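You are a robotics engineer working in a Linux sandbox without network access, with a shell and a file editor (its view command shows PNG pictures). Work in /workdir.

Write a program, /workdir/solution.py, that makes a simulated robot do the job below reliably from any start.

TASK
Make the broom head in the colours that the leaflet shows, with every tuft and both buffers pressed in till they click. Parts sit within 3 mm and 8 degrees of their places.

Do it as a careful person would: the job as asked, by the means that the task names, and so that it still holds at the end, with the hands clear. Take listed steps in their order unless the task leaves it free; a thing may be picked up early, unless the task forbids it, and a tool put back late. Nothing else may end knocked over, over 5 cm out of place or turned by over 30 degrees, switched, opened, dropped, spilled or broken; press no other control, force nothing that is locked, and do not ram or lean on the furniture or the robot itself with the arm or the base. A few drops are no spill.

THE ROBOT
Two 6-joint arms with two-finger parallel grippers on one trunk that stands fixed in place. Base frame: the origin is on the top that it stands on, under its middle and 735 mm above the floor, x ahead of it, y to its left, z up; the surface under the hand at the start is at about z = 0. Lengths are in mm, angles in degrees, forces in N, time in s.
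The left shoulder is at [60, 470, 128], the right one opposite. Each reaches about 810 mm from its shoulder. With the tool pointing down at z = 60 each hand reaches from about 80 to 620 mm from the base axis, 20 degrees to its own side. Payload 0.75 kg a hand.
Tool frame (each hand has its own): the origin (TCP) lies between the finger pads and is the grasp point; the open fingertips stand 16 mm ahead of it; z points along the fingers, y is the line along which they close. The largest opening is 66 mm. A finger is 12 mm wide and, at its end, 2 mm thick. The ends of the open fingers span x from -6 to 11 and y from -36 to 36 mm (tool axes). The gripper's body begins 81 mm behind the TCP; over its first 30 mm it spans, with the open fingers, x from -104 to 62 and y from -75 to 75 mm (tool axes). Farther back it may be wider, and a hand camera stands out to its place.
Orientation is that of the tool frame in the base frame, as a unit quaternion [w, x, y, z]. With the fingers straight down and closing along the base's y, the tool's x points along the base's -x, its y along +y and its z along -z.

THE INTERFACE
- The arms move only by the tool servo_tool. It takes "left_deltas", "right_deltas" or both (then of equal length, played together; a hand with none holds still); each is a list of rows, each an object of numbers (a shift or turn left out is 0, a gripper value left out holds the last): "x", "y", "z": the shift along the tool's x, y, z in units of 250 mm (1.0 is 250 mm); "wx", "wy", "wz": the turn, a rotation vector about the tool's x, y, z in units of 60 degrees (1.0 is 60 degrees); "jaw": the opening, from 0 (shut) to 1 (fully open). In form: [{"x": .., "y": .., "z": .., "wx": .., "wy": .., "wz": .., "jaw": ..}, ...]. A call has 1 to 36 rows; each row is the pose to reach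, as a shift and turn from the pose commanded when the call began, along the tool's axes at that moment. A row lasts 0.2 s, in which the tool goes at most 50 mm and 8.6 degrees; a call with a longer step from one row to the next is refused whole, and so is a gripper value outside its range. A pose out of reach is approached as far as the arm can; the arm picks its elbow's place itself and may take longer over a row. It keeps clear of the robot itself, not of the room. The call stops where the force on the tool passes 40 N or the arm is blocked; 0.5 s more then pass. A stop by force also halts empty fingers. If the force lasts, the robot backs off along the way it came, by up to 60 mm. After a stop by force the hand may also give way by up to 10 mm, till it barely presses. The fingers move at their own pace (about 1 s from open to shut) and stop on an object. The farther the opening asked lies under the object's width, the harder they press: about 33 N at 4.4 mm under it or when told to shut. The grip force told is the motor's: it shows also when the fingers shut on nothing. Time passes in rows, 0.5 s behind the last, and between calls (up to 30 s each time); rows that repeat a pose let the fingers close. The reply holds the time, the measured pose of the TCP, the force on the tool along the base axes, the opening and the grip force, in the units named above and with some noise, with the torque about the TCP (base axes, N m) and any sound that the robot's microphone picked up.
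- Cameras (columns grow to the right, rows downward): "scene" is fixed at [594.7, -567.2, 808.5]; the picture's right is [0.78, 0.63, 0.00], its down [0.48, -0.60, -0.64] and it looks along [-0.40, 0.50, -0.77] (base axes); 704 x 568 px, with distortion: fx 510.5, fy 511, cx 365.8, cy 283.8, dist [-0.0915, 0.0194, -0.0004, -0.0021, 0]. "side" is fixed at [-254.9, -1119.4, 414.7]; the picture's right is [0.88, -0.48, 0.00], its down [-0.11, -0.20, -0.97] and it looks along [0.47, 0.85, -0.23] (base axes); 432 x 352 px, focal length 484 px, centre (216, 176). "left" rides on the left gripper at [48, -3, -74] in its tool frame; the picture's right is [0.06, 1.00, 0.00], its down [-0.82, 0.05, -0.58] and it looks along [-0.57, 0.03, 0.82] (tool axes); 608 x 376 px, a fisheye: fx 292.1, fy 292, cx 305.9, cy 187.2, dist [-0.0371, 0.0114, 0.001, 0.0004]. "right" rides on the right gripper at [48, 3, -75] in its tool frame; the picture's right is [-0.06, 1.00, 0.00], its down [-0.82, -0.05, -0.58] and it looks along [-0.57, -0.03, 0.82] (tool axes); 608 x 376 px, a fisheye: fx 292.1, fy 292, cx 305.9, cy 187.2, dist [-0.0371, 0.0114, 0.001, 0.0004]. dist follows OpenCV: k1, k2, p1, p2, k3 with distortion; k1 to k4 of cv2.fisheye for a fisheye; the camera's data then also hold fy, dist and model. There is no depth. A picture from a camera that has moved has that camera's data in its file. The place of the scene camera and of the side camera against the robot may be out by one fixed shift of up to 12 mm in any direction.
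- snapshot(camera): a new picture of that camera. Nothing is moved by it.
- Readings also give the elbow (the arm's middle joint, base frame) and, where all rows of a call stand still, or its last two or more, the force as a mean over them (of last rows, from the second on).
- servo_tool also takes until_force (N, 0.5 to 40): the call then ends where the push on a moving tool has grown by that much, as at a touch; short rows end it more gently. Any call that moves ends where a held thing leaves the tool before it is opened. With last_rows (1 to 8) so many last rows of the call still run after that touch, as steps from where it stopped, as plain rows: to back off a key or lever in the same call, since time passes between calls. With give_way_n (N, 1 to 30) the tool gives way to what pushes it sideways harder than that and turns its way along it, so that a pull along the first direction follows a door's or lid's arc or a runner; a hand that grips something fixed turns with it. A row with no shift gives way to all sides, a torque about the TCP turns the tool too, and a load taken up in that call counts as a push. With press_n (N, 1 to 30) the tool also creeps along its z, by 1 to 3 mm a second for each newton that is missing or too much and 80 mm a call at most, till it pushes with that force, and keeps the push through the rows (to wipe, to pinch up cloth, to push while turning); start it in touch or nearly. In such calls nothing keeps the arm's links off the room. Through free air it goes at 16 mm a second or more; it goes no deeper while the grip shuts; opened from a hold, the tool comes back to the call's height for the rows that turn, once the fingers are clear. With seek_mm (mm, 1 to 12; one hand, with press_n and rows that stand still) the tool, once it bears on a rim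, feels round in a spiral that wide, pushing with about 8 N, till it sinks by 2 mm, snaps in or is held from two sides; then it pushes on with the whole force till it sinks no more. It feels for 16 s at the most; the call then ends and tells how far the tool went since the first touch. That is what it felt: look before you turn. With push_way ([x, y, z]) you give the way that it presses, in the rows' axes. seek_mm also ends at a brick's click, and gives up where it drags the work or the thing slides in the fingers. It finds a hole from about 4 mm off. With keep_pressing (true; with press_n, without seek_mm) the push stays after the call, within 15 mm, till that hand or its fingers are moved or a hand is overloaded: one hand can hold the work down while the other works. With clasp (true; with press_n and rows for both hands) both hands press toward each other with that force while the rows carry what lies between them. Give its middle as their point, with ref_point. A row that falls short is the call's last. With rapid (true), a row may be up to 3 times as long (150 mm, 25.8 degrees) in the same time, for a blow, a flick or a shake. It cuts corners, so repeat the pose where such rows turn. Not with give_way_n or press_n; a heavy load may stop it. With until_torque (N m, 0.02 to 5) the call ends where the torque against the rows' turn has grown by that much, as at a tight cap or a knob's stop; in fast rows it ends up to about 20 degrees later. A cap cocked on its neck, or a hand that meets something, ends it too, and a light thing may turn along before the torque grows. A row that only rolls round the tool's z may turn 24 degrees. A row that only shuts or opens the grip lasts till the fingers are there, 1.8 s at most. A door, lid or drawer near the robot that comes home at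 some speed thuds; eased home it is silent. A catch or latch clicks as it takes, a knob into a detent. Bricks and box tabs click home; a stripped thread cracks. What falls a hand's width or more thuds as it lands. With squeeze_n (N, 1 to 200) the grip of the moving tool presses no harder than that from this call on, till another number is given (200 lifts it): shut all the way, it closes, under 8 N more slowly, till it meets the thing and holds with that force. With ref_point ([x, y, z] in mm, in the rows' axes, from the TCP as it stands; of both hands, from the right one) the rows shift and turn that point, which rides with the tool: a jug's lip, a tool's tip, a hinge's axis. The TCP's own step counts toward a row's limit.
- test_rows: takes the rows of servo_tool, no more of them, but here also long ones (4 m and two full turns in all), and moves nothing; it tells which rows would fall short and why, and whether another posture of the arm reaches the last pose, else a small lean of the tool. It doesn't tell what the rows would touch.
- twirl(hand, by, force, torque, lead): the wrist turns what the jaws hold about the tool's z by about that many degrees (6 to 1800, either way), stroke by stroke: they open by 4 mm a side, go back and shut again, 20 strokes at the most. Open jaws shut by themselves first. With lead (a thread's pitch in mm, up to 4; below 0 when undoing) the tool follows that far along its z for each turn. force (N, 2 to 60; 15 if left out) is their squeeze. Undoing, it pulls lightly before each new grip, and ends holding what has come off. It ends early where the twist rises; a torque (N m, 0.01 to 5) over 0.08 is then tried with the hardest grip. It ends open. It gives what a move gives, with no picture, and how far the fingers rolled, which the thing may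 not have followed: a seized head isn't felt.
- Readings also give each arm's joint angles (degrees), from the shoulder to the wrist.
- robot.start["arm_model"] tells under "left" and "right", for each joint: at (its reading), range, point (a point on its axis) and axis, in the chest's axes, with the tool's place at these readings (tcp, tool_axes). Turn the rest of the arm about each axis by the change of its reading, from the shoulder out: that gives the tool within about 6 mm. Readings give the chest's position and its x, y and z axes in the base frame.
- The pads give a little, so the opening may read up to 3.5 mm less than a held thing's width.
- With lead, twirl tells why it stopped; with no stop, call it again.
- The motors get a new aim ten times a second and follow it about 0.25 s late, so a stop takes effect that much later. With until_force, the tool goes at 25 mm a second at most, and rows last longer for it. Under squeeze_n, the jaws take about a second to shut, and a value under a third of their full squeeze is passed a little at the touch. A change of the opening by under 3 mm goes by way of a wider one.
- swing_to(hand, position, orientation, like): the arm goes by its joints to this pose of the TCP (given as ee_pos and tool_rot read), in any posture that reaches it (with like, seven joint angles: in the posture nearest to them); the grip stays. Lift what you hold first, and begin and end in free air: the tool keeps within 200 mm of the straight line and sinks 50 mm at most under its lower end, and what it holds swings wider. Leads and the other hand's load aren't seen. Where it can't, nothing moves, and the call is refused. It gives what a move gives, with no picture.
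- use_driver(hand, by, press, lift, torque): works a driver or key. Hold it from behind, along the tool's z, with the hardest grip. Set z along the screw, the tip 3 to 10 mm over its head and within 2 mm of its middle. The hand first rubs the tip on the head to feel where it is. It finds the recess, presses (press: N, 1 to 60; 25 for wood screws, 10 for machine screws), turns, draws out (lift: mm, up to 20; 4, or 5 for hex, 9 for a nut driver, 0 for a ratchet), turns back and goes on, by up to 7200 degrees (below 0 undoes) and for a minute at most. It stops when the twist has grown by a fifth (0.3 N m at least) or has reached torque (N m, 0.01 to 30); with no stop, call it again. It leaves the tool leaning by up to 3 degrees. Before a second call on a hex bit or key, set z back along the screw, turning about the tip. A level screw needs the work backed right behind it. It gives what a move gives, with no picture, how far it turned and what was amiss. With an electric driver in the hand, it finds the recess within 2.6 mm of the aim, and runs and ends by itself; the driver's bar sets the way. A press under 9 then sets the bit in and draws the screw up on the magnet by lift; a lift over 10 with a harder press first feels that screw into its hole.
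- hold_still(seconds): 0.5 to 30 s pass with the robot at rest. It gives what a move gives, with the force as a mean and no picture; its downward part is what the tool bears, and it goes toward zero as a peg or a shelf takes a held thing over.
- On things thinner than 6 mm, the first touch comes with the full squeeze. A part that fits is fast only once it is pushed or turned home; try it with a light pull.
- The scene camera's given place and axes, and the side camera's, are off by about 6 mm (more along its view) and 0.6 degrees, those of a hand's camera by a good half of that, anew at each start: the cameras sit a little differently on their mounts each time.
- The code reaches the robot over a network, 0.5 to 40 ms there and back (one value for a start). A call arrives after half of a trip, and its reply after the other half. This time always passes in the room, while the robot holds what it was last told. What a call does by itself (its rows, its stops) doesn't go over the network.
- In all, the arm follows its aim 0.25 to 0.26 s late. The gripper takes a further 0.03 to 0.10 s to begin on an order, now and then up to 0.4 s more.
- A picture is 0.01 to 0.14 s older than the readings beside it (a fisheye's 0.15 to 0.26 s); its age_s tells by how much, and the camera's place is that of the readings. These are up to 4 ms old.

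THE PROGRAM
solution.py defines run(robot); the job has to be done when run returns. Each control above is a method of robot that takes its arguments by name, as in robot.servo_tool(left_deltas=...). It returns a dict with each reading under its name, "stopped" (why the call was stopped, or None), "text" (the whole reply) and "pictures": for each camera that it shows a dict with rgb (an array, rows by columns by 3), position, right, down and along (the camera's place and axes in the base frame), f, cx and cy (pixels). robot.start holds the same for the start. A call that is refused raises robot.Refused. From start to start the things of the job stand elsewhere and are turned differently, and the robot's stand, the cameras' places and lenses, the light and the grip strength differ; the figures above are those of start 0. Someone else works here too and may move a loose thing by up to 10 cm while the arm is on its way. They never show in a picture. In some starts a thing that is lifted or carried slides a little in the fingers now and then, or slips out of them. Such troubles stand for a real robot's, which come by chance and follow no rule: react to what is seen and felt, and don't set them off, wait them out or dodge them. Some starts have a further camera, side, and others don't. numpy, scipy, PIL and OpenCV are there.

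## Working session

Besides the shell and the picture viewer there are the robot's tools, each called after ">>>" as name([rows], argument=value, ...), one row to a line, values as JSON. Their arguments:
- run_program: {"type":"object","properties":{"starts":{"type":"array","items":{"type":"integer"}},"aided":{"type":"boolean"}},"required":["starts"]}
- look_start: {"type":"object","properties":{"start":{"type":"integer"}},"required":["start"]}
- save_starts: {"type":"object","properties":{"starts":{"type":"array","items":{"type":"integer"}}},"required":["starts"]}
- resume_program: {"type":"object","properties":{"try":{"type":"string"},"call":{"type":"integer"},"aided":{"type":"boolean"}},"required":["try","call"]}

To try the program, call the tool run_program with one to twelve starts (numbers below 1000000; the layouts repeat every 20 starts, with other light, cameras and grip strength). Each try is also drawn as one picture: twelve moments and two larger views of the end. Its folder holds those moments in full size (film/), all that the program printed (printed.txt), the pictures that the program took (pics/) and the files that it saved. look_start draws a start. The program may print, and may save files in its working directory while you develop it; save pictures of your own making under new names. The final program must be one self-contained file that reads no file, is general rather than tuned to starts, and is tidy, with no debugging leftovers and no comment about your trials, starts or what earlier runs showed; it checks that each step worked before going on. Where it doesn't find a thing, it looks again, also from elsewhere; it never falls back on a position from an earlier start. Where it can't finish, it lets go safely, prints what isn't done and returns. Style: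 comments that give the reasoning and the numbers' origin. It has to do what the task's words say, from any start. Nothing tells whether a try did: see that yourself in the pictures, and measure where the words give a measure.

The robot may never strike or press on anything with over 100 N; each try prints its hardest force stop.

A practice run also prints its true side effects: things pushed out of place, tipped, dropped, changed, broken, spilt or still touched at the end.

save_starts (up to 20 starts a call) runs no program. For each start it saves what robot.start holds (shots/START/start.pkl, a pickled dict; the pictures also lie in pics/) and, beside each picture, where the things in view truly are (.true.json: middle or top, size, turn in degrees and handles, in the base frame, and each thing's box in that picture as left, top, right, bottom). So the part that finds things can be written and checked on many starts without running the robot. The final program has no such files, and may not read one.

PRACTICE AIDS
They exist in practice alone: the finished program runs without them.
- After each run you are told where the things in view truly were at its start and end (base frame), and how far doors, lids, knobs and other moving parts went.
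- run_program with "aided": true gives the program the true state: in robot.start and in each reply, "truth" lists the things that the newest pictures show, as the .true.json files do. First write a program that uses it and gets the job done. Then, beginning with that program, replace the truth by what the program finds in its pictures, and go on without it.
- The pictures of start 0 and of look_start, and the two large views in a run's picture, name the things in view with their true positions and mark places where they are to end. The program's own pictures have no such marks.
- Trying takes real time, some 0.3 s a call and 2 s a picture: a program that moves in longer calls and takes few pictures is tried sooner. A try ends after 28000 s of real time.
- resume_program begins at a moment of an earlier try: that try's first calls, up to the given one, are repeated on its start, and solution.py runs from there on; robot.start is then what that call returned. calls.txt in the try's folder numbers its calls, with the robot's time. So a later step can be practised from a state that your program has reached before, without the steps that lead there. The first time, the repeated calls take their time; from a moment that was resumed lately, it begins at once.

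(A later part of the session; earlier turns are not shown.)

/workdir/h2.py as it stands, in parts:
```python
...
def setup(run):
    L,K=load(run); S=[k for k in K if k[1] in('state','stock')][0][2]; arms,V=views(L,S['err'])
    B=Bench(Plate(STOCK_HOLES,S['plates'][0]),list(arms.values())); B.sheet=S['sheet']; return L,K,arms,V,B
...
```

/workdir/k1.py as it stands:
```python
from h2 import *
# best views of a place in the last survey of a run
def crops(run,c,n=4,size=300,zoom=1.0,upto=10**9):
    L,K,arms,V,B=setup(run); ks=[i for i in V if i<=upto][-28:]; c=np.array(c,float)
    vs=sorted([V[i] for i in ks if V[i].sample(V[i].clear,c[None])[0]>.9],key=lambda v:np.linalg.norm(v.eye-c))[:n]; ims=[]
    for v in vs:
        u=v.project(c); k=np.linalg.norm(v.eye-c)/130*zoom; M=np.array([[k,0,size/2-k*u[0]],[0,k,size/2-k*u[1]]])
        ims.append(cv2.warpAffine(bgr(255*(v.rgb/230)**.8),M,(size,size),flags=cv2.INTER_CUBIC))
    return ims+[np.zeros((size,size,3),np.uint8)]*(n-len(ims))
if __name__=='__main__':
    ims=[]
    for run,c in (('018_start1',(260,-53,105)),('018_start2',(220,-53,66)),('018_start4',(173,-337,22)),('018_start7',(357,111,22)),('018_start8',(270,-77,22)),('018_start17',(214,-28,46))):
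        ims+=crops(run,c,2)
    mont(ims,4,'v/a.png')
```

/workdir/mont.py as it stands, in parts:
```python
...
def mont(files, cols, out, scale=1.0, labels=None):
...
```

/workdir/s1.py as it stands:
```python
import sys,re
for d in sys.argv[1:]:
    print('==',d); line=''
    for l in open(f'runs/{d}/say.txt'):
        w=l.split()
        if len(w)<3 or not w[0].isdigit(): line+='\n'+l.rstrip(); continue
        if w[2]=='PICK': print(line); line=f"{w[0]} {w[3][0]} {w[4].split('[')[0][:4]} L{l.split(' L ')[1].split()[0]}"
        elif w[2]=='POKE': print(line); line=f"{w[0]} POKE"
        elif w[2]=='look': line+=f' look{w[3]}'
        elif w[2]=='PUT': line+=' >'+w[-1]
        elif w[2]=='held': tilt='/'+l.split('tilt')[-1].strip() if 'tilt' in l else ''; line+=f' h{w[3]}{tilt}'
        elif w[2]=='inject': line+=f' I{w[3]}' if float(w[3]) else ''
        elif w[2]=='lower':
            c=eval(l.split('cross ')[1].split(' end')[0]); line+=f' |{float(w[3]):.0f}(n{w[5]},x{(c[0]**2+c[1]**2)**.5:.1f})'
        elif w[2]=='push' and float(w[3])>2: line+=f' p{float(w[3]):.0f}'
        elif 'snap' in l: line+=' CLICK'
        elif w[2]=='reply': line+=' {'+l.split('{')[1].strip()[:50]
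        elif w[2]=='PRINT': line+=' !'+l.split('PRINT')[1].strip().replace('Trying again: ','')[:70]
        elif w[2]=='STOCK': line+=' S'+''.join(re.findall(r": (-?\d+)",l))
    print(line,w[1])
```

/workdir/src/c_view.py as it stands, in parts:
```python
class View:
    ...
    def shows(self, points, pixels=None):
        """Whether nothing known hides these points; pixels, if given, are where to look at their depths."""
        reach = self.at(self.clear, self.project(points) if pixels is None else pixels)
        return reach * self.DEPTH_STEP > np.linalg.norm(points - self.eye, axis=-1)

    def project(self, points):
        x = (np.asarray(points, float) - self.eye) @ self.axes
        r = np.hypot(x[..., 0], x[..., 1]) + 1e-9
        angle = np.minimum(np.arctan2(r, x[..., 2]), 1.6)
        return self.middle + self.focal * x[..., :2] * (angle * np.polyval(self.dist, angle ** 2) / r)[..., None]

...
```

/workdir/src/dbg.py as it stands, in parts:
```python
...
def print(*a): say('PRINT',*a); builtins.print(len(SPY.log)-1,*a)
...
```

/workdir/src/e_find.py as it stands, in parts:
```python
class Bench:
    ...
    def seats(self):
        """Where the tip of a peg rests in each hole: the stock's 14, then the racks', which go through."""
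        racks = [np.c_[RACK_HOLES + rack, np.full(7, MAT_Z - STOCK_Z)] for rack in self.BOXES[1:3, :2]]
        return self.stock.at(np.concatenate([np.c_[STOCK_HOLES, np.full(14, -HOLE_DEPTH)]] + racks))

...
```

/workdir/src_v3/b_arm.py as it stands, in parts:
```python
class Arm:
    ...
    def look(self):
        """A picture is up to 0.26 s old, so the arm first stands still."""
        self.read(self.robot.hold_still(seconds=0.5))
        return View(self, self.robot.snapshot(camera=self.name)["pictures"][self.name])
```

>>> run_program(starts=[1,2,4,7,8,17,3,5,12,13,16,19], aided=true)

```text
start 1: the program ran to its end; ended at 1330 s after 1009 calls; force stops 0; side effects: none; picture: runs/019_start1/film.png
truly, at the start (base frame, mm): cream tuft middle [458.0, 313.0, 52.0], turned -128.0 degrees; cream tuft middle [315.0, 376.0, 40.0], turned 141.0 degrees; cream tuft middle [458.0, -361.0, 52.0], turned -156.0 degrees; cream tuft middle [460.0, 185.0, 52.0], turned -76.0 degrees; cream tuft middle [349.0, 62.0, 52.0], turned -77.0 degrees; cream tuft middle [294.0, 173.0, 52.0], turned -118.0 degrees; golden tuft middle [333.0, -135.0, 52.0], turned 41.0 degrees; golden tuft middle [360.0, -399.0, 52.0], turned 33.0 degrees; golden tuft middle [279.0, -382.0, 52.0], turned -132.0 degrees; golden tuft middle [465.0, -254.0, 52.0], turned 70.0 degrees; dark brown tuft middle [307.0, 238.0, 52.0], turned 71.0 degrees; dark brown tuft middle [327.0, -196.0, 52.0], turned 62.0 degrees; dark brown tuft middle [465.0, -121.0, 52.0], turned 85.0 degrees; dark brown tuft middle [468.0, 258.0, 52.0], turned 156.0 degrees; rubber buffer middle [374.0, -25.0, 20.0], turned 46.0 degrees; rubber buffer middle [289.0, -270.0, 20.0], turned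 -107.0 degrees
truly, at the end (base frame, mm): cream tuft middle [238.0, -35.0, 62.0], turned -150.0 degrees; cream tuft middle [280.0, -35.0, 62.0], turned -153.0 degrees; cream tuft middle [280.0, -75.0, 62.0], turned -112.0 degrees; cream tuft middle [281.0, 5.0, 62.0], turned -151.0 degrees; cream tuft middle [238.0, -75.0, 62.0], turned -48.0 degrees; cream tuft middle [239.0, 5.0, 62.0], turned -104.0 degrees; golden tuft middle [281.0, 45.0, 62.0], turned 25.0 degrees; golden tuft middle [238.0, -115.0, 62.0], turned 63.0 degrees; golden tuft middle [239.0, 45.0, 62.0], turned -133.0 degrees; golden tuft middle [280.0, -115.0, 62.0], turned -139.0 degrees; dark brown tuft middle [239.0, 85.0, 62.0], turned -19.0 degrees; dark brown tuft middle [280.0, -155.0, 62.0], turned 153.0 degrees; dark brown tuft middle [238.0, -155.0, 62.0], turned 83.0 degrees; dark brown tuft middle [281.0, 85.0, 62.0], turned 111.0 degrees; rubber buffer middle [260.0, 128.0, 30.0], turned 42.0 degrees; rubber buffer middle [259.0, -198.0, 30.0], turned -125.0 degrees
137 Trying again: dropped
223 Trying again: the left arm was stopped in row 14 (left hand): the held thing left the tool; the commanded pose is now the measured one
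469 Trying again: the left arm was stopped in row 8 (left hand): the held thing left the tool; the commanded pose is now the measured one
532 Trying again: dropped
1009 Done: all tufts and both buffers clicked home.

start 2: the program ran to its end; ended at 1495 s after 1067 calls; force stops 0; side effects: none; picture: runs/019_start2/film.png
truly, at the start (base frame, mm): cream tuft middle [315.0, 30.0, 52.0], turned -79.0 degrees; cream tuft middle [290.0, 110.0, 52.0], turned 170.0 degrees; cream tuft middle [408.0, -75.0, 52.0], turned 79.0 degrees; cream tuft middle [435.0, 35.0, 52.0], turned 156.0 degrees; cream tuft middle [454.0, 342.0, 52.0], turned 130.0 degrees; cream tuft middle [321.0, 452.0, 25.0], turned 166.0 degrees; golden tuft middle [416.0, -357.0, 52.0], turned -175.0 degrees; golden tuft middle [273.0, -348.0, 52.0], turned -45.0 degrees; golden tuft middle [506.0, -305.0, 10.0], turned -104.0 degrees; golden tuft middle [375.0, 78.0, 52.0], turned 131.0 degrees; dark brown tuft middle [430.0, 267.0, 52.0], turned 114.0 degrees; dark brown tuft middle [346.0, -71.0, 52.0], turned 156.0 degrees; dark brown tuft middle [411.0, -278.0, 52.0], turned 69.0 degrees; dark brown tuft middle [225.0, 237.0, 52.0], turned 134.0 degrees; rubber buffer middle [428.0, -199.0, 20.0], turned -149.0 degrees; rubber buffer middle [437.0, 94.0, 20.0], turned 83.0 degrees
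truly, at the end (base frame, mm): cream tuft middle [230.0, 15.0, 62.0], turned -110.0 degrees; cream tuft middle [188.0, 55.0, 62.0], turned -101.0 degrees; cream tuft middle [230.0, -25.0, 62.0], turned -177.0 degrees; cream tuft middle [188.0, -25.0, 62.0], turned -145.0 degrees; cream tuft middle [230.0, 55.0, 62.0], turned 70.0 degrees; cream tuft middle [188.0, 15.0, 62.0], turned -15.0 degrees; golden tuft middle [231.0, -65.0, 62.0], turned -145.0 degrees; golden tuft middle [188.0, 95.0, 62.0], turned -45.0 degrees; golden tuft middle [189.0, -65.0, 62.0], turned -162.0 degrees; golden tuft middle [230.0, 95.0, 62.0], turned 38.0 degrees; dark brown tuft middle [230.0, 135.0, 62.0], turned 23.0 degrees; dark brown tuft middle [189.0, -105.0, 62.0], turned -174.0 degrees; dark brown tuft middle [231.0, -105.0, 62.0], turned 175.0 degrees; dark brown tuft middle [188.0, 135.0, 62.0], turned 89.0 degrees; rubber buffer middle [210.0, -148.0, 30.0], turned -154.0 degrees; rubber buffer middle [209.0, 178.0, 30.0], turned 83.0 degrees
328 Trying again: dropped
392 Trying again: no cream part is found that can be brought to a seat
436 Trying again: no cream part is found that can be brought to a seat
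494 Trying again: the cream part is no longer where it was
545 Trying again: no cream part is found that can be brought to a seat
1067 Done: all tufts and both buffers clicked home.

start 4: the program ran to its end; ended at 1715 s after 1237 calls; force stops 0; side effects: none; picture: runs/019_start4/film.png
truly, at the start (base frame, mm): cream tuft middle [381.0, -48.0, 52.0], turned -169.0 degrees; cream tuft middle [240.0, 211.0, 52.0], turned -54.0 degrees; cream tuft middle [421.0, 83.0, 52.0], turned 175.0 degrees; cream tuft middle [245.0, 151.0, 52.0], turned -162.0 degrees; cream tuft middle [320.0, 304.0, 52.0], turned -134.0 degrees; cream tuft middle [347.0, -101.0, 52.0], turned 178.0 degrees; golden tuft middle [411.0, -305.0, 52.0], turned 75.0 degrees; golden tuft middle [405.0, -253.0, 52.0], turned 108.0 degrees; golden tuft middle [422.0, -372.0, 52.0], turned -89.0 degrees; golden tuft middle [423.0, -165.0, 52.0], turned 92.0 degrees; dark brown tuft middle [394.0, -120.0, 52.0], turned -95.0 degrees; dark brown tuft middle [314.0, -463.0, 52.0], turned 100.0 degrees; dark brown tuft middle [365.0, -172.0, 52.0], turned -16.0 degrees; dark brown tuft middle [428.0, 215.0, 52.0], turned -132.0 degrees; rubber buffer middle [378.0, 297.0, 20.0], turned -9.0 degrees; rubber buffer middle [238.0, -326.0, 20.0], turned 39.0 degrees
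truly, at the end (base frame, mm): cream tuft middle [411.0, -84.0, 22.0], turned -151.0 degrees; cream tuft middle [158.0, -90.0, 83.0], turned 58.0 degrees; cream tuft middle [193.0, -169.0, 22.0], turned -15.0 degrees; cream tuft middle [174.0, -127.0, 83.0], turned -118.0 degrees; cream tuft middle [197.0, -75.0, 75.0], turned 158.0 degrees; cream tuft middle [389.0, -90.0, 34.0], turned 163.0 degrees; golden tuft middle [411.0, -305.0, 52.0], turned 75.0 degrees; golden tuft middle [405.0, -253.0, 52.0], turned 108.0 degrees; golden tuft middle [422.0, -372.0, 52.0], turned -89.0 degrees; golden tuft middle [423.0, -165.0, 52.0], turned 92.0 degrees; dark brown tuft middle [394.0, -120.0, 52.0], turned -95.0 degrees; dark brown tuft middle [314.0, -463.0, 52.0], turned 100.0 degrees; dark brown tuft middle [365.0, -172.0, 52.0], turned -16.0 degrees; dark brown tuft middle [428.0, 215.0, 52.0], turned -132.0 degrees; rubber buffer middle [378.0, 297.0, 20.0], turned -9.0 degrees; rubber buffer middle [238.0, -326.0, 20.0], turned 39.0 degrees
197 Trying again: dropped
247 Trying again: the cream part is no longer where it was
329 Trying again: the cream part is not properly in the hand
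393 Trying again: the cream part is no longer where it was
517 Trying again: the cream part is no longer where it was
649 Trying again: the cream part is not properly in the hand
907 Trying again: the cream part could not be pressed home
969 Trying again: the cream part could not be pressed home
1062 Trying again: the cream part is no longer where it was
1189 Trying again: the cream part is no longer where it was
1236 Stopped: the cream part is no longer where it was
1237 Not done: 4 cream part(s) are not set.
1237 Not done: 4 golden part(s) are not set.
1237 Not done: 4 dark part(s) are not set.
1237 Not done: 2 buffer part(s) are not set.

start 7: the program ran to its end; ended at 1208 s after 919 calls; force stops 0; side effects: none; picture: runs/019_start7/film.png
truly, at the start (base frame, mm): cream tuft middle [341.0, 392.0, 52.0], turned 14.0 degrees; cream tuft middle [455.0, 311.0, 52.0], turned 154.0 degrees; cream tuft middle [470.0, -200.0, 52.0], turned 11.0 degrees; cream tuft middle [421.0, -20.0, 52.0], turned -44.0 degrees; cream tuft middle [430.0, 88.0, 52.0], turned 5.0 degrees; cream tuft middle [423.0, 395.0, 52.0], turned 52.0 degrees; golden tuft middle [484.0, 84.0, 52.0], turned 3.0 degrees; golden tuft middle [434.0, -345.0, 52.0], turned 49.0 degrees; golden tuft middle [309.0, -374.0, 52.0], turned -28.0 degrees; golden tuft middle [483.0, -14.0, 52.0], turned 13.0 degrees; dark brown tuft middle [470.0, 240.0, 52.0], turned 82.0 degrees; dark brown tuft middle [371.0, 9.0, 52.0], turned -64.0 degrees; dark brown tuft middle [494.0, -334.0, 52.0], turned -123.0 degrees; dark brown tuft middle [262.0, 272.0, 52.0], turned -174.0 degrees; rubber buffer middle [312.0, 266.0, 20.0], turned 175.0 degrees; rubber buffer middle [364.0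, -69.0, 20.0], turned -41.0 degrees
truly, at the end (base frame, mm): cream tuft middle [280.0, 55.0, 62.0], turned -15.0 degrees; cream tuft middle [238.0, 55.0, 62.0], turned -147.0 degrees; cream tuft middle [280.0, -25.0, 62.0], turned 88.0 degrees; cream tuft middle [280.0, 15.0, 62.0], turned -16.0 degrees; cream tuft middle [238.0, -25.0, 62.0], turned 20.0 degrees; cream tuft middle [238.0, 15.0, 62.0], turned -104.0 degrees; golden tuft middle [280.0, 95.0, 62.0], turned -88.0 degrees; golden tuft middle [280.0, -65.0, 62.0], turned 156.0 degrees; golden tuft middle [238.0, 95.0, 62.0], turned -27.0 degrees; golden tuft middle [238.0, -65.0, 62.0], turned 13.0 degrees; dark brown tuft middle [238.0, 135.0, 62.0], turned 97.0 degrees; dark brown tuft middle [238.0, -105.0, 62.0], turned -81.0 degrees; dark brown tuft middle [280.0, -105.0, 62.0], turned -95.0 degrees; dark brown tuft middle [280.0, 135.0, 62.0], turned -159.0 degrees; rubber buffer middle [259.0, 178.0, 30.0], turned 68.0 degrees; rubber buffer middle [259.0, -148.0, 30.0], turned -88.0 degrees
136 Trying again: dropped
435 Trying again: dropped
520 Trying again: dropped
919 Done: all tufts and both buffers clicked home.

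start 8: the program ran to its end; ended at 888 s after 677 calls; force stops 0; side effects: none; picture: runs/019_start8/film.png
truly, at the start (base frame, mm): cream tuft middle [236.0, 342.0, 52.0], turned -118.0 degrees; cream tuft middle [407.0, 346.0, 52.0], turned -173.0 degrees; cream tuft middle [299.0, -342.0, 40.0], turned -75.0 degrees; cream tuft middle [373.0, 73.0, 52.0], turned 160.0 degrees; cream tuft middle [218.0, 391.0, 52.0], turned -117.0 degrees; cream tuft middle [436.0, 287.0, 52.0], turned 21.0 degrees; golden tuft middle [436.0, -119.0, 52.0], turned -48.0 degrees; golden tuft middle [423.0, -178.0, 52.0], turned -134.0 degrees; golden tuft middle [256.0, -251.0, 52.0], turned 67.0 degrees; golden tuft middle [254.0, -305.0, 52.0], turned 2.0 degrees; dark brown tuft middle [506.0, 344.0, 10.0], turned -91.0 degrees; dark brown tuft middle [346.0, -43.0, 52.0], turned -23.0 degrees; dark brown tuft middle [207.0, -227.0, 52.0], turned -68.0 degrees; dark brown tuft middle [383.0, 157.0, 52.0], turned -65.0 degrees; rubber buffer middle [430.0, -19.0, 20.0], turned 77.0 degrees; rubber buffer middle [296.0, 42.0, 20.0], turned -119.0 degrees
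truly, at the end (base frame, mm): cream tuft middle [189.0, 25.0, 62.0], turned -13.0 degrees; cream tuft middle [188.0, 105.0, 62.0], turned -108.0 degrees; cream tuft middle [231.0, 25.0, 62.0], turned -76.0 degrees; cream tuft middle [189.0, 65.0, 62.0], turned 130.0 degrees; cream tuft middle [230.0, 105.0, 62.0], turned -132.0 degrees; cream tuft middle [231.0, 65.0, 62.0], turned -85.0 degrees; golden tuft middle [230.0, 145.0, 62.0], turned 42.0 degrees; golden tuft middle [188.0, 145.0, 62.0], turned -133.0 degrees; golden tuft middle [189.0, -15.0, 62.0], turned 51.0 degrees; golden tuft middle [231.0, -15.0, 62.0], turned -14.0 degrees; dark brown tuft middle [189.0, -55.0, 62.0], turned 120.0 degrees; dark brown tuft middle [230.0, 185.0, 62.0], turned -55.0 degrees; dark brown tuft middle [231.0, -55.0, 62.0], turned -99.0 degrees; dark brown tuft middle [188.0, 185.0, 62.0], turned -83.0 degrees; rubber buffer middle [210.0, -98.0, 30.0], turned 105.0 degrees; rubber buffer middle [209.0, 228.0, 30.0], turned -59.0 degrees
677 Done: all tufts and both buffers clicked home.

start 17: the program ran to its end; ended at 1154 s after 856 calls; force stops 0; side effects: none; picture: runs/019_start17/film.png
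truly, at the start (base frame, mm): cream tuft middle [412.0, -139.0, 52.0], turned 32.0 degrees; cream tuft middle [369.0, 402.0, 27.0], turned -168.0 degrees; cream tuft middle [433.0, -52.0, 52.0], turned -178.0 degrees; cream tuft middle [250.0, 280.0, 52.0], turned -117.0 degrees; cream tuft middle [435.0, 312.0, 52.0], turned 66.0 degrees; cream tuft middle [293.0, 356.0, 52.0], turned -177.0 degrees; golden tuft middle [360.0, -49.0, 52.0], turned 97.0 degrees; golden tuft middle [361.0, 66.0, 52.0], turned -117.0 degrees; golden tuft middle [441.0, -297.0, 52.0], turned 152.0 degrees; golden tuft middle [430.0, 52.0, 52.0], turned -44.0 degrees; dark brown tuft middle [412.0, 217.0, 52.0], turned 13.0 degrees; dark brown tuft middle [250.0, -241.0, 52.0], turned 122.0 degrees; dark brown tuft middle [413.0, -186.0, 52.0], turned -159.0 degrees; dark brown tuft middle [418.0, 151.0, 52.0], turned 146.0 degrees; rubber buffer middle [318.0, -124.0, 20.0], turned -161.0 degrees; rubber buffer middle [252.0, -296.0, 20.0], turned -96.0 degrees
truly, at the end (base frame, mm): cream tuft middle [231.0, -75.0, 62.0], turned -60.0 degrees; cream tuft middle [188.0, -35.0, 62.0], turned 87.0 degrees; cream tuft middle [230.0, -35.0, 62.0], turned -117.0 degrees; cream tuft middle [189.0, -75.0, 62.0], turned 137.0 degrees; cream tuft middle [188.0, 5.0, 62.0], turned 50.0 degrees; cream tuft middle [230.0, 5.0, 62.0], turned 153.0 degrees; golden tuft middle [189.0, -115.0, 62.0], turned 82.0 degrees; golden tuft middle [230.0, 45.0, 62.0], turned -162.0 degrees; golden tuft middle [231.0, -115.0, 62.0], turned 167.0 degrees; golden tuft middle [188.0, 45.0, 62.0], turned -90.0 degrees; dark brown tuft middle [230.0, 85.0, 62.0], turned -2.0 degrees; dark brown tuft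 middle [231.0, -155.0, 62.0], turned 105.0 degrees; dark brown tuft middle [189.0, -155.0, 62.0], turned -114.0 degrees; dark brown tuft middle [188.0, 85.0, 62.0], turned 101.0 degrees; rubber buffer middle [209.0, 128.0, 30.0], turned 167.0 degrees; rubber buffer middle [210.0, -198.0, 30.0], turned -126.0 degrees
361 Trying again: the fingers did not close on the cream part
856 Done: all tufts and both buffers clicked home.

start 3: the program ran to its end; ended at 1304 s after 967 calls; force stops 0; side effects: none; picture: runs/019_start3/film.png
truly, at the start (base frame, mm): cream tuft middle [487.0, 211.0, 52.0], turned -67.0 degrees; cream tuft middle [484.0, 343.0, 52.0], turned -44.0 degrees; cream tuft middle [327.0, -199.0, 52.0], turned 157.0 degrees; cream tuft middle [471.0, 126.0, 52.0], turned -55.0 degrees; cream tuft middle [448.0, 414.0, 52.0], turned 27.0 degrees; cream tuft middle [309.0, 393.0, 52.0], turned -132.0 degrees; golden tuft middle [302.0, -382.0, 10.0], turned -2.0 degrees; golden tuft middle [416.0, -11.0, 52.0], turned 68.0 degrees; golden tuft middle [354.0, 34.0, 52.0], turned 53.0 degrees; golden tuft middle [475.0, -173.0, 52.0], turned 92.0 degrees; dark brown tuft middle [272.0, 268.0, 52.0], turned -97.0 degrees; dark brown tuft middle [415.0, 80.0, 52.0], turned -34.0 degrees; dark brown tuft middle [489.0, -104.0, 52.0], turned -31.0 degrees; dark brown tuft middle [259.0, 400.0, 52.0], turned -53.0 degrees; rubber buffer middle [414.0, 154.0, 20.0], turned -115.0 degrees; rubber buffer middle [273.0, -189.0, 20.0], turned -20.0 degrees
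truly, at the end (base frame, mm): cream tuft middle [281.0, 65.0, 62.0], turned -164.0 degrees; cream tuft middle [239.0, 25.0, 62.0], turned -106.0 degrees; cream tuft middle [281.0, 25.0, 62.0], turned -125.0 degrees; cream tuft middle [239.0, 65.0, 62.0], turned -102.0 degrees; cream tuft middle [281.0, 105.0, 62.0], turned -94.0 degrees; cream tuft middle [239.0, 105.0, 62.0], turned -119.0 degrees; golden tuft middle [239.0, -15.0, 62.0], turned 139.0 degrees; golden tuft middle [281.0, 145.0, 62.0], turned 37.0 degrees; golden tuft middle [239.0, 145.0, 62.0], turned 37.0 degrees; golden tuft middle [281.0, -15.0, 62.0], turned 152.0 degrees; dark brown tuft middle [239.0, -55.0, 62.0], turned 156.0 degrees; dark brown tuft middle [238.0, 185.0, 62.0], turned -28.0 degrees; dark brown tuft middle [281.0, -55.0, 62.0], turned 89.0 degrees; dark brown tuft middle [280.0, 185.0, 62.0], turned 156.0 degrees; rubber buffer middle [259.0, 228.0, 30.0], turned -75.0 degrees; rubber buffer middle [260.0, -98.0, 30.0], turned -51.0 degrees
200 Trying again: dropped
670 Trying again: dropped
788 Trying again: the fingers did not close on the buffer part
878 Trying again: dropped
967 Done: all tufts and both buffers clicked home.

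start 5: the program ran to its end; ended at 1425 s after 1003 calls; force stops 0; side effects: none; picture: runs/019_start5/film.png
truly, at the start (base frame, mm): cream tuft middle [443.0, -7.0, 52.0], turned -91.0 degrees; cream tuft middle [367.0, 428.0, 52.0], turned -38.0 degrees; cream tuft middle [487.0, 161.0, 52.0], turned 18.0 degrees; cream tuft middle [272.0, 387.0, 52.0], turned 135.0 degrees; cream tuft middle [339.0, 65.0, 52.0], turned -139.0 degrees; cream tuft middle [316.0, 472.0, 40.0], turned 95.0 degrees; golden tuft middle [477.0, -76.0, 52.0], turned -22.0 degrees; golden tuft middle [375.0, 1.0, 52.0], turned 37.0 degrees; golden tuft middle [281.0, -215.0, 52.0], turned 69.0 degrees; golden tuft middle [439.0, -314.0, 52.0], turned 46.0 degrees; dark brown tuft middle [313.0, 308.0, 52.0], turned -2.0 degrees; dark brown tuft middle [449.0, -188.0, 52.0], turned 36.0 degrees; dark brown tuft middle [268.0, -304.0, 52.0], turned -114.0 degrees; dark brown tuft middle [456.0, 224.0, 52.0], turned -31.0 degrees; rubber buffer middle [269.0, 275.0, 20.0], turned -86.0 degrees; rubber buffer middle [457.0, 41.0, 20.0], turned 89.0 degrees
truly, at the end (base frame, mm): cream tuft middle [239.0, 25.0, 62.0], turned -138.0 degrees; cream tuft middle [238.0, 105.0, 62.0], turned -84.0 degrees; cream tuft middle [281.0, 25.0, 62.0], turned -26.0 degrees; cream tuft middle [239.0, 65.0, 62.0], turned -22.0 degrees; cream tuft middle [281.0, 65.0, 62.0], turned 175.0 degrees; cream tuft middle [280.0, 105.0, 62.0], turned 50.0 degrees; golden tuft middle [238.0, 145.0, 62.0], turned 54.0 degrees; golden tuft middle [280.0, 145.0, 62.0], turned 7.0 degrees; golden tuft middle [239.0, -15.0, 62.0], turned 159.0 degrees; golden tuft middle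 [281.0, -15.0, 62.0], turned 152.0 degrees; dark brown tuft middle [280.0, 185.0, 62.0], turned -108.0 degrees; dark brown tuft middle [239.0, -55.0, 62.0], turned 66.0 degrees; dark brown tuft middle [281.0, -55.0, 62.0], turned -8.0 degrees; dark brown tuft middle [238.0, 185.0, 62.0], turned -123.0 degrees; rubber buffer middle [259.0, 228.0, 30.0], turned -71.0 degrees; rubber buffer middle [260.0, -98.0, 30.0], turned 144.0 degrees
200 Trying again: dropped
480 Trying again: dropped
544 Trying again: dropped
1003 Done: all tufts and both buffers clicked home.

start 12: the program ran to its end; ended at 1632 s after 1196 calls; force stops 0; side effects: none; picture: runs/019_start12/film.png
truly, at the start (base frame, mm): cream tuft middle [422.0, 74.0, 52.0], turned 76.0 degrees; cream tuft middle [275.0, 317.0, 52.0], turned -63.0 degrees; cream tuft middle [419.0, -140.0, 52.0], turned -67.0 degrees; cream tuft middle [267.0, 188.0, 52.0], turned 20.0 degrees; cream tuft middle [481.0, 192.0, 52.0], turned 25.0 degrees; cream tuft middle [272.0, 232.0, 52.0], turned 5.0 degrees; golden tuft middle [321.0, -345.0, 52.0], turned 75.0 degrees; golden tuft middle [311.0, -281.0, 52.0], turned 76.0 degrees; golden tuft middle [370.0, -430.0, 52.0], turned -7.0 degrees; golden tuft middle [490.0, -261.0, 52.0], turned 14.0 degrees; dark brown tuft middle [383.0, 29.0, 52.0], turned -152.0 degrees; dark brown tuft middle [263.0, -248.0, 52.0], turned -157.0 degrees; dark brown tuft middle [465.0, -129.0, 52.0], turned -171.0 degrees; dark brown tuft middle [426.0, 341.0, 52.0], turned -63.0 degrees; rubber buffer middle [428.0, -59.0, 20.0], turned -34.0 degrees; rubber buffer middle [433.0, 6.0, 20.0], turned 96.0 degrees
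truly, at the end (base frame, mm): cream tuft middle [280.0, -35.0, 62.0], turned 76.0 degrees; cream tuft middle [280.0, 5.0, 62.0], turned -63.0 degrees; cream tuft middle [280.0, -75.0, 62.0], turned 53.0 degrees; cream tuft middle [238.0, -35.0, 62.0], turned -123.0 degrees; cream tuft middle [238.0, -75.0, 62.0], turned -36.0 degrees; cream tuft middle [238.0, 5.0, 62.0], turned 94.0 degrees; golden tuft middle [238.0, 45.0, 62.0], turned 89.0 degrees; golden tuft middle [238.0, -115.0, 62.0], turned 138.0 degrees; golden tuft middle [280.0, -115.0, 62.0], turned 112.0 degrees; golden tuft middle [280.0, 45.0, 62.0], turned 105.0 degrees; dark brown tuft middle [238.0, 85.0, 62.0], turned 128.0 degrees; dark brown tuft middle [280.0, -155.0, 62.0], turned -67.0 degrees; dark brown tuft middle [238.0, -155.0, 62.0], turned -172.0 degrees; dark brown tuft middle [280.0, 85.0, 62.0], turned -95.0 degrees; rubber buffer middle [259.0, -198.0, 30.0], turned -5.0 degrees; rubber buffer middle [259.0, 128.0, 30.0], turned 52.0 degrees
230 Trying again: dropped
376 Trying again: no cream part is found that can be brought to a seat
851 Trying again: dropped
1012 Trying again: dropped
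1196 Done: all tufts and both buffers clicked home.

start 13: the program ran to its end; ended at 1564 s after 1113 calls; force stops 0; side effects: none; picture: runs/019_start13/film.png
truly, at the start (base frame, mm): cream tuft middle [327.0, 395.0, 52.0], turned -3.0 degrees; cream tuft middle [411.0, 212.0, 52.0], turned -13.0 degrees; cream tuft middle [435.0, -206.0, 52.0], turned 103.0 degrees; cream tuft middle [413.0, 134.0, 52.0], turned -26.0 degrees; cream tuft middle [391.0, 364.0, 52.0], turned 122.0 degrees; cream tuft middle [413.0, 271.0, 52.0], turned -137.0 degrees; golden tuft middle [411.0, -363.0, 52.0], turned 178.0 degrees; golden tuft middle [242.0, -207.0, 52.0], turned -128.0 degrees; golden tuft middle [318.0, 64.0, 52.0], turned -86.0 degrees; golden tuft middle [362.0, -87.0, 52.0], turned 80.0 degrees; dark brown tuft middle [258.0, 402.0, 52.0], turned -45.0 degrees; dark brown tuft middle [422.0, -36.0, 52.0], turned -82.0 degrees; dark brown tuft middle [440.0, -303.0, 52.0], turned -44.0 degrees; dark brown tuft middle [293.0, 20.0, 52.0], turned 0.0 degrees; rubber buffer middle [372.0, 70.0, 20.0], turned -175.0 degrees; rubber buffer middle [417.0, -137.0, 20.0], turned -42.0 degrees
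truly, at the end (base frame, mm): cream tuft middle [230.0, 56.0, 62.0], turned -48.0 degrees; cream tuft middle [230.0, 16.0, 62.0], turned -29.0 degrees; cream tuft middle [188.0, -25.0, 62.0], turned 102.0 degrees; cream tuft middle [188.0, 15.0, 62.0], turned -88.0 degrees; cream tuft middle [188.0, 55.0, 62.0], turned 90.0 degrees; cream tuft middle [230.0, -24.0, 62.0], turned -167.0 degrees; golden tuft middle [230.0, 96.0, 62.0], turned 119.0 degrees; golden tuft middle [188.0, 95.0, 62.0], turned -13.0 degrees; golden tuft middle [188.0, -65.0, 62.0], turned -13.0 degrees; golden tuft middle [230.0, -64.0, 62.0], turned 110.0 degrees; dark brown tuft middle [230.0, 136.0, 62.0], turned 164.0 degrees; dark brown tuft middle [189.0, -105.0, 62.0], turned -83.0 degrees; dark brown tuft middle [231.0, -104.0, 62.0], turned 61.0 degrees; dark brown tuft middle [188.0, 135.0, 62.0], turned -86.0 degrees; rubber buffer middle [209.0, 179.0, 30.0], turned 169.0 degrees; rubber buffer middle [210.0, -147.0, 30.0], turned -41.0 degrees
311 Trying again: dropped
390 Trying again: dropped
467 Trying again: the golden part is no longer where it was
561 Trying again: dropped
997 Trying again: the fingers did not close on the buffer part
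1113 Done: all tufts and both buffers clicked home.

start 16: the program ran to its end; ended at 1704 s after 1217 calls; force stops 0; side effects: none; picture: runs/019_start16/film.png
truly, at the start (base frame, mm): cream tuft middle [404.0, 281.0, 52.0], turned 103.0 degrees; cream tuft middle [387.0, 78.0, 52.0], turned 121.0 degrees; cream tuft middle [373.0, -376.0, 52.0], turned -75.0 degrees; cream tuft middle [369.0, 10.0, 52.0], turned -127.0 degrees; cream tuft middle [249.0, 398.0, 52.0], turned -146.0 degrees; cream tuft middle [352.0, 371.0, 52.0], turned 86.0 degrees; golden tuft middle [422.0, -312.0, 52.0], turned -2.0 degrees; golden tuft middle [417.0, -245.0, 52.0], turned -41.0 degrees; golden tuft middle [418.0, -137.0, 52.0], turned -73.0 degrees; golden tuft middle [335.0, -87.0, 52.0], turned 90.0 degrees; dark brown tuft middle [415.0, 328.0, 52.0], turned -148.0 degrees; dark brown tuft middle [320.0, -431.0, 10.0], turned 168.0 degrees; dark brown tuft middle [248.0, -204.0, 52.0], turned 23.0 degrees; dark brown tuft middle [437.0, 128.0, 52.0], turned 24.0 degrees; rubber buffer middle [252.0, 327.0, 20.0], turned 53.0 degrees; rubber buffer middle [243.0, 250.0, 20.0], turned 129.0 degrees
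truly, at the end (base frame, mm): cream tuft middle [188.0, -25.0, 62.0], turned 58.0 degrees; cream tuft middle [188.0, 15.0, 62.0], turned -107.0 degrees; cream tuft middle [230.0, -25.0, 62.0], turned 75.0 degrees; cream tuft middle [230.0, 15.0, 62.0], turned -158.0 degrees; cream tuft middle [230.0, 55.0, 62.0], turned 38.0 degrees; cream tuft middle [188.0, 55.0, 62.0], turned 56.0 degrees; golden tuft middle [230.0, -65.0, 62.0], turned 12.0 degrees; golden tuft middle [188.0, 95.0, 62.0], turned -28.0 degrees; golden tuft middle [230.0, 95.0, 62.0], turned -107.0 degrees; golden tuft middle [188.0, -65.0, 62.0], turned -156.0 degrees; dark brown tuft middle [230.0, 135.0, 62.0], turned 91.0 degrees; dark brown tuft middle [188.0, -105.0, 62.0], turned -9.0 degrees; dark brown tuft middle [230.0, -105.0, 62.0], turned 8.0 degrees; dark brown tuft middle [188.0, 135.0, 62.0], turned -51.0 degrees; rubber buffer middle [209.0, 178.0, 30.0], turned -85.0 degrees; rubber buffer middle [209.0, -148.0, 30.0], turned 159.0 degrees
266 Trying again: dropped
443 Trying again: dropped
583 Trying again: dropped
931 Trying again: the right arm was stopped in row 13 (right hand): the held thing left the tool; the commanded pose is now the measured one
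1217 Done: all tufts and both buffers clicked home.

start 19: the program ran to its end; ended at 1124 s after 850 calls; force stops 0; side effects: none; picture: runs/019_start19/film.png
truly, at the start (base frame, mm): cream tuft middle [391.0, 396.0, 52.0], turned -22.0 degrees; cream tuft middle [245.0, 349.0, 52.0], turned 91.0 degrees; cream tuft middle [455.0, -244.0, 52.0], turned 125.0 degrees; cream tuft middle [386.0, 456.0, 52.0], turned 121.0 degrees; cream tuft middle [288.0, 441.0, 52.0], turned -82.0 degrees; cream tuft middle [241.0, 276.0, 52.0], turned -3.0 degrees; golden tuft middle [289.0, -304.0, 52.0], turned 61.0 degrees; golden tuft middle [302.0, 5.0, 52.0], turned -92.0 degrees; golden tuft middle [354.0, -7.0, 52.0], turned 25.0 degrees; golden tuft middle [434.0, 127.0, 52.0], turned 38.0 degrees; dark brown tuft middle [401.0, 299.0, 52.0], turned 85.0 degrees; dark brown tuft middle [415.0, -292.0, 52.0], turned -61.0 degrees; dark brown tuft middle [244.0, -217.0, 52.0], turned 146.0 degrees; dark brown tuft middle [454.0, 396.0, 52.0], turned -97.0 degrees; rubber buffer middle [431.0, 54.0, 20.0], turned 177.0 degrees; rubber buffer middle [420.0, -102.0, 20.0], turned 75.0 degrees
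truly, at the end (base frame, mm): cream tuft middle [231.0, 25.0, 62.0], turned -172.0 degrees; cream tuft middle [231.0, 65.0, 62.0], turned 105.0 degrees; cream tuft middle [189.0, 25.0, 62.0], turned 63.0 degrees; cream tuft middle [230.0, 105.0, 62.0], turned 61.0 degrees; cream tuft middle [188.0, 105.0, 62.0], turned -144.0 degrees; cream tuft middle [189.0, 65.0, 62.0], turned -102.0 degrees; golden tuft middle [231.0, -15.0, 62.0], turned 58.0 degrees; golden tuft middle [189.0, -15.0, 62.0], turned -140.0 degrees; golden tuft middle [230.0, 145.0, 62.0], turned -50.0 degrees; golden tuft middle [188.0, 145.0, 62.0], turned -23.0 degrees; dark brown tuft middle [230.0, 185.0, 62.0], turned -21.0 degrees; dark brown tuft middle [231.0, -55.0, 62.0], turned -47.0 degrees; dark brown tuft middle [189.0, -55.0, 62.0], turned 83.0 degrees; dark brown tuft middle [188.0, 185.0, 62.0], turned 90.0 degrees; rubber buffer middle [209.0, 228.0, 30.0], turned 162.0 degrees; rubber buffer middle [210.0, -98.0, 30.0], turned 91.0 degrees
300 Trying again: dropped
574 Trying again: dropped
760 Trying again: the fingers did not close on the buffer part
850 Done: all tufts and both buffers clicked home.
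```

```bash
cd /workdir && rm -rf src_v4 && cp -r src src_v4; cat > s2.sh <<'E'
python3 s1.py "$@" | grep -vP '^\d+ [lr] \w+ L(8|14|18|22) look[\d.]+ \|-?[012]\([^)]*\) >seat( h[\d.]+/\d)+( CLICK)? \|-?\d\([^)]*\)( p6| p10| p15| CLICK)*$' | sed "s/the [a-z]* arm was stopped in row [0-9]* ([a-z ]*): the held.\{1,22\}/SLIP/; s/{'stopped[^!]*!/!/; s/part is found that can be brought to a seat/plan/g; s/part is no longer where it was/gone/g" | cut -c1-230
E
bash s2.sh 019_start4
```

```text
== 019_start4
 S0000
185 l crea L14 look0.82 |1(n3,x0.9) >seat !dev drop [189.9, -88.3, 190.0] !dropped S0000
240 r crea L35 look0.54 !the cream gone S0000
291 r crea L35 look1.0 |-0(n2,x0.7) CLICK >rack h1.0/2 h1.08/13 |53(n3,x3.2) h0.9/15 h0.71/13 |49(n3,x3.2) h0.54/17 h0.54/17 !the cream part is not properly in the hand >lay40 |10(n12,x26.7) S0000
389 l crea L14 look0.38 !the cream gone S3000 S0000
513 r crea L14 look0.49 !the cream gone S2000 S0000
604 r crea L14 look0.53 |-1(n4,x0.1) >rack h0.67/0 h1.27/1 |2(n11,x1.2)
636 l crea L14 look0.65 |-0(n3,x0.5) >seat h0.51/2 h0.51/2 !the cream part is not properly in the hand >lay40 |18(n16,x1.5) S1000 S0000
787 r crea L14 look0.55 |-1(n3,x1.7) >seat h0.81/2 h0.92/1 |0(n9,x0.8) p6 p10 p15 p20 p25
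820 r crea L14 look0.55 |-1(n3,x1.6) >seat h0.79/0 h0.82/1 |-1(n9,x0.4) p6 p10 p15 p20 p25
853 r crea L14 look0.63 |0(n3,x0.5) >seat h0.74/1 h0.83/1 |0(n11,x0.1) p6 p10 p15 p20 p25
888 r crea L14 look0.67
891 POKE |-0(n9,x0.9) p6 p10 p15 !the cream part could not be pressed home S0000
950 r crea L14 look0.67
953 POKE |-0(n9,x0.7) p6 p10 p15 !the cream part could not be pressed home S1000 S2000
1055 r crea L50M11 look0.57 !the cream gone S1000 S0000
1149 l crea L14 look0.72 |-0(n6,x0.2) >seat h0.9/18 h0.76/12 |-0(n9,x0.7) p6 p10 p15 p20 p25
1185 r crea L14 look0.49 !the cream gone S0000
1233 r crea L14 look0.47 !Stopped: the cream gone !Not done: 4 cream part(s) are not set. !Not done: 4 golden part(s) are not set. !Not done: 4 dark part(s) are not set. !Not done: 2 buffer part(s) are not set. 1715s
```

View /workdir/runs/019_start4/film.png

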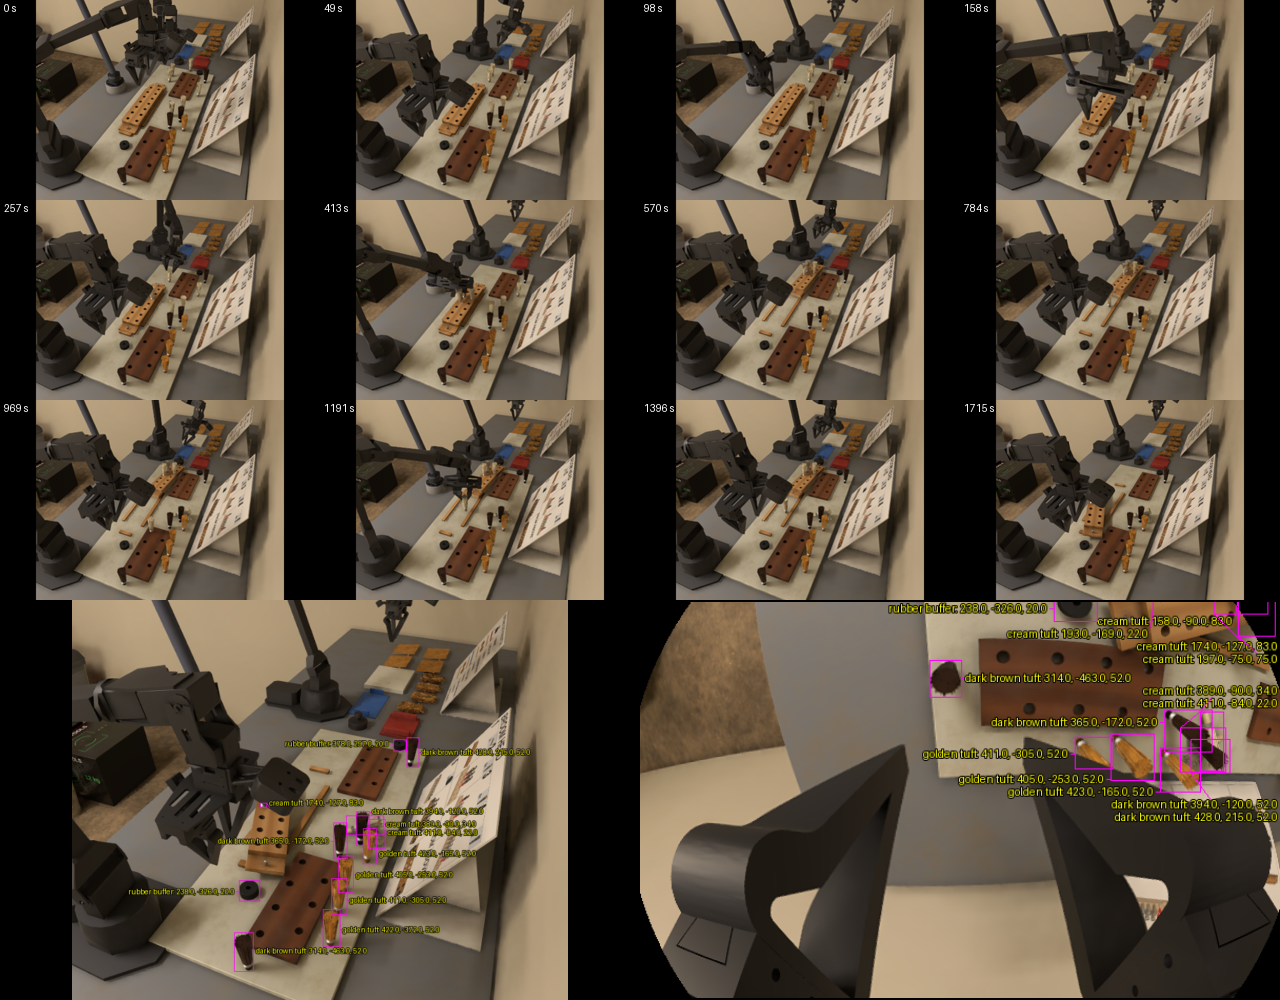

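```bash
cd /workdir && awk '$1>=195 && $1<=312' runs/019_start4/say.txt | cut -c1-250 | sed 's/{.cream.: \(.\), .golden.: \(.\), .dark.: \(.\), .buffer.: \(.\)}/\1\2\3\4/'; python3 - <<'E'
from k1 import *
L,K,arms,V,B=setup('019_start4'); print(B.seats[[3,10]])
for i in range(195,312):
    for t in L[i][2].get('truth') or []:
        if 'cream' in t['name'] and math.dist(t['centre'][:2],(190,-88))<35 and i in (215,230,243,246,294,297,305): print(i,t['centre'],t['tilt'])
ims=[]
ks=[i for i in V if 240<i<300 and V[i].shows(np.array([[190,-88,60.]]))[0]]
for i in [k for k in ks if k<247][:2]+[k for k in ks if k>291][:2]:
    v=V[i]; c=np.array([190,-88,60.]); u=v.project(c); k=np.linalg.norm(v.eye-c)/120; M=np.array([[k,0,150-k*u[0]],[0,k,150-k*u[1]]]); ims.append(cv2.warpAffine(bgr(255*(v.rgb/230)**.8),M,(300,300),flags=cv2.INTER_CUBIC))
mont(ims,4,'v/a.png')
E
```

```text
197 268s PRINT dev drop [189.9, -88.3, 190.0]
197 268s PRINT Trying again: dropped
240 319s STOCK 0000 cream[173.7, -137.8, 41.6][0.2, 0.67, 0.72]
240 319s PICK right cream[173.7, -137.8, 41.6][0.2, 0.67, 0.72] L 35 q [71.0, -61.0, 82.0, 3.0, 77.0, -1.0]
247 342s   look 0.54 cream[173.7, -137.8, 41.6][0.2, 0.67, 0.72] truth-[6.3, 27.2, -8.3] tilt 0 [0.25, 0.43, 0.45, 0.54]
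247 342s PRINT Trying again: the cream part is no longer where it was
291 392s STOCK 0000 cream[174.2, -72.8, 25.0][0.19, -0.18, 0.96]
291 392s PICK right cream[174.2, -72.8, 25.0][0.19, -0.18, 0.96] L 35 q [52.0, -74.0, 115.0, 71.0, 44.0, -101.0]
297 406s   look 1.0 cream[187.9, -85.4, 23.9][-0.01, 0.01, 1.0] truth-[0.6, 1.0, -1.9] tilt 0 [0.6, 1.0, 0.7, 0.8]
301 414s   lower -0.29 n 2 start [4.1, -3.9, 7.0] cross [-0.71, 0.03, -0.29] end [-0.71, 0.03, -0.29] F [0.4, 0.6, 1.1]
302 415s    reply servo_tool {'heard': 'snap'}
302 415s   gap 21.1 cream[38.4, 0.0, 58.2][-0.56, -0.0, -0.83]
302 415s  PUT cream[307.0, 50.9, 12.0] rack
305 419s   held 1.0 cream[39.7, 0.3, 62.6][-0.54, 0.0, -0.84] gap 21.1 q [56.0, -50.0, 52.0, 30.0, 66.0, -54.0] truth-[-0.8, 2.2, 2.3] tilt 2
308 422s   held 1.08 cream[50.4, 0.6, 56.0][-0.67, -0.01, -0.75] gap 21.1 q [56.0, -49.0, 58.0, 31.0, 59.0, -58.0] truth-[-1.4, 2.4, 3.8] tilt 13
308 422s   drift [0.0, 0.0, 0.0]
312 427s   lower 53.14 n 3 start [10.5, 4.5, 53.9] cross [-0.6, 3.1, 53.1] end [-0.6, 3.1, 53.1] F [0.1, 1.5, 13.9]
[[231.56 -88.37  22.  ]
 [189.56 -87.95  22.  ]]
215 [188.0, -84.0, 62.0] 0
230 [188.0, -84.0, 62.0] 0
243 [188.0, -84.0, 62.0] 0
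246 [188.0, -84.0, 62.0] 0
294 [188.0, -84.0, 62.0] 0
297 [188.0, -84.0, 62.0] 0
```

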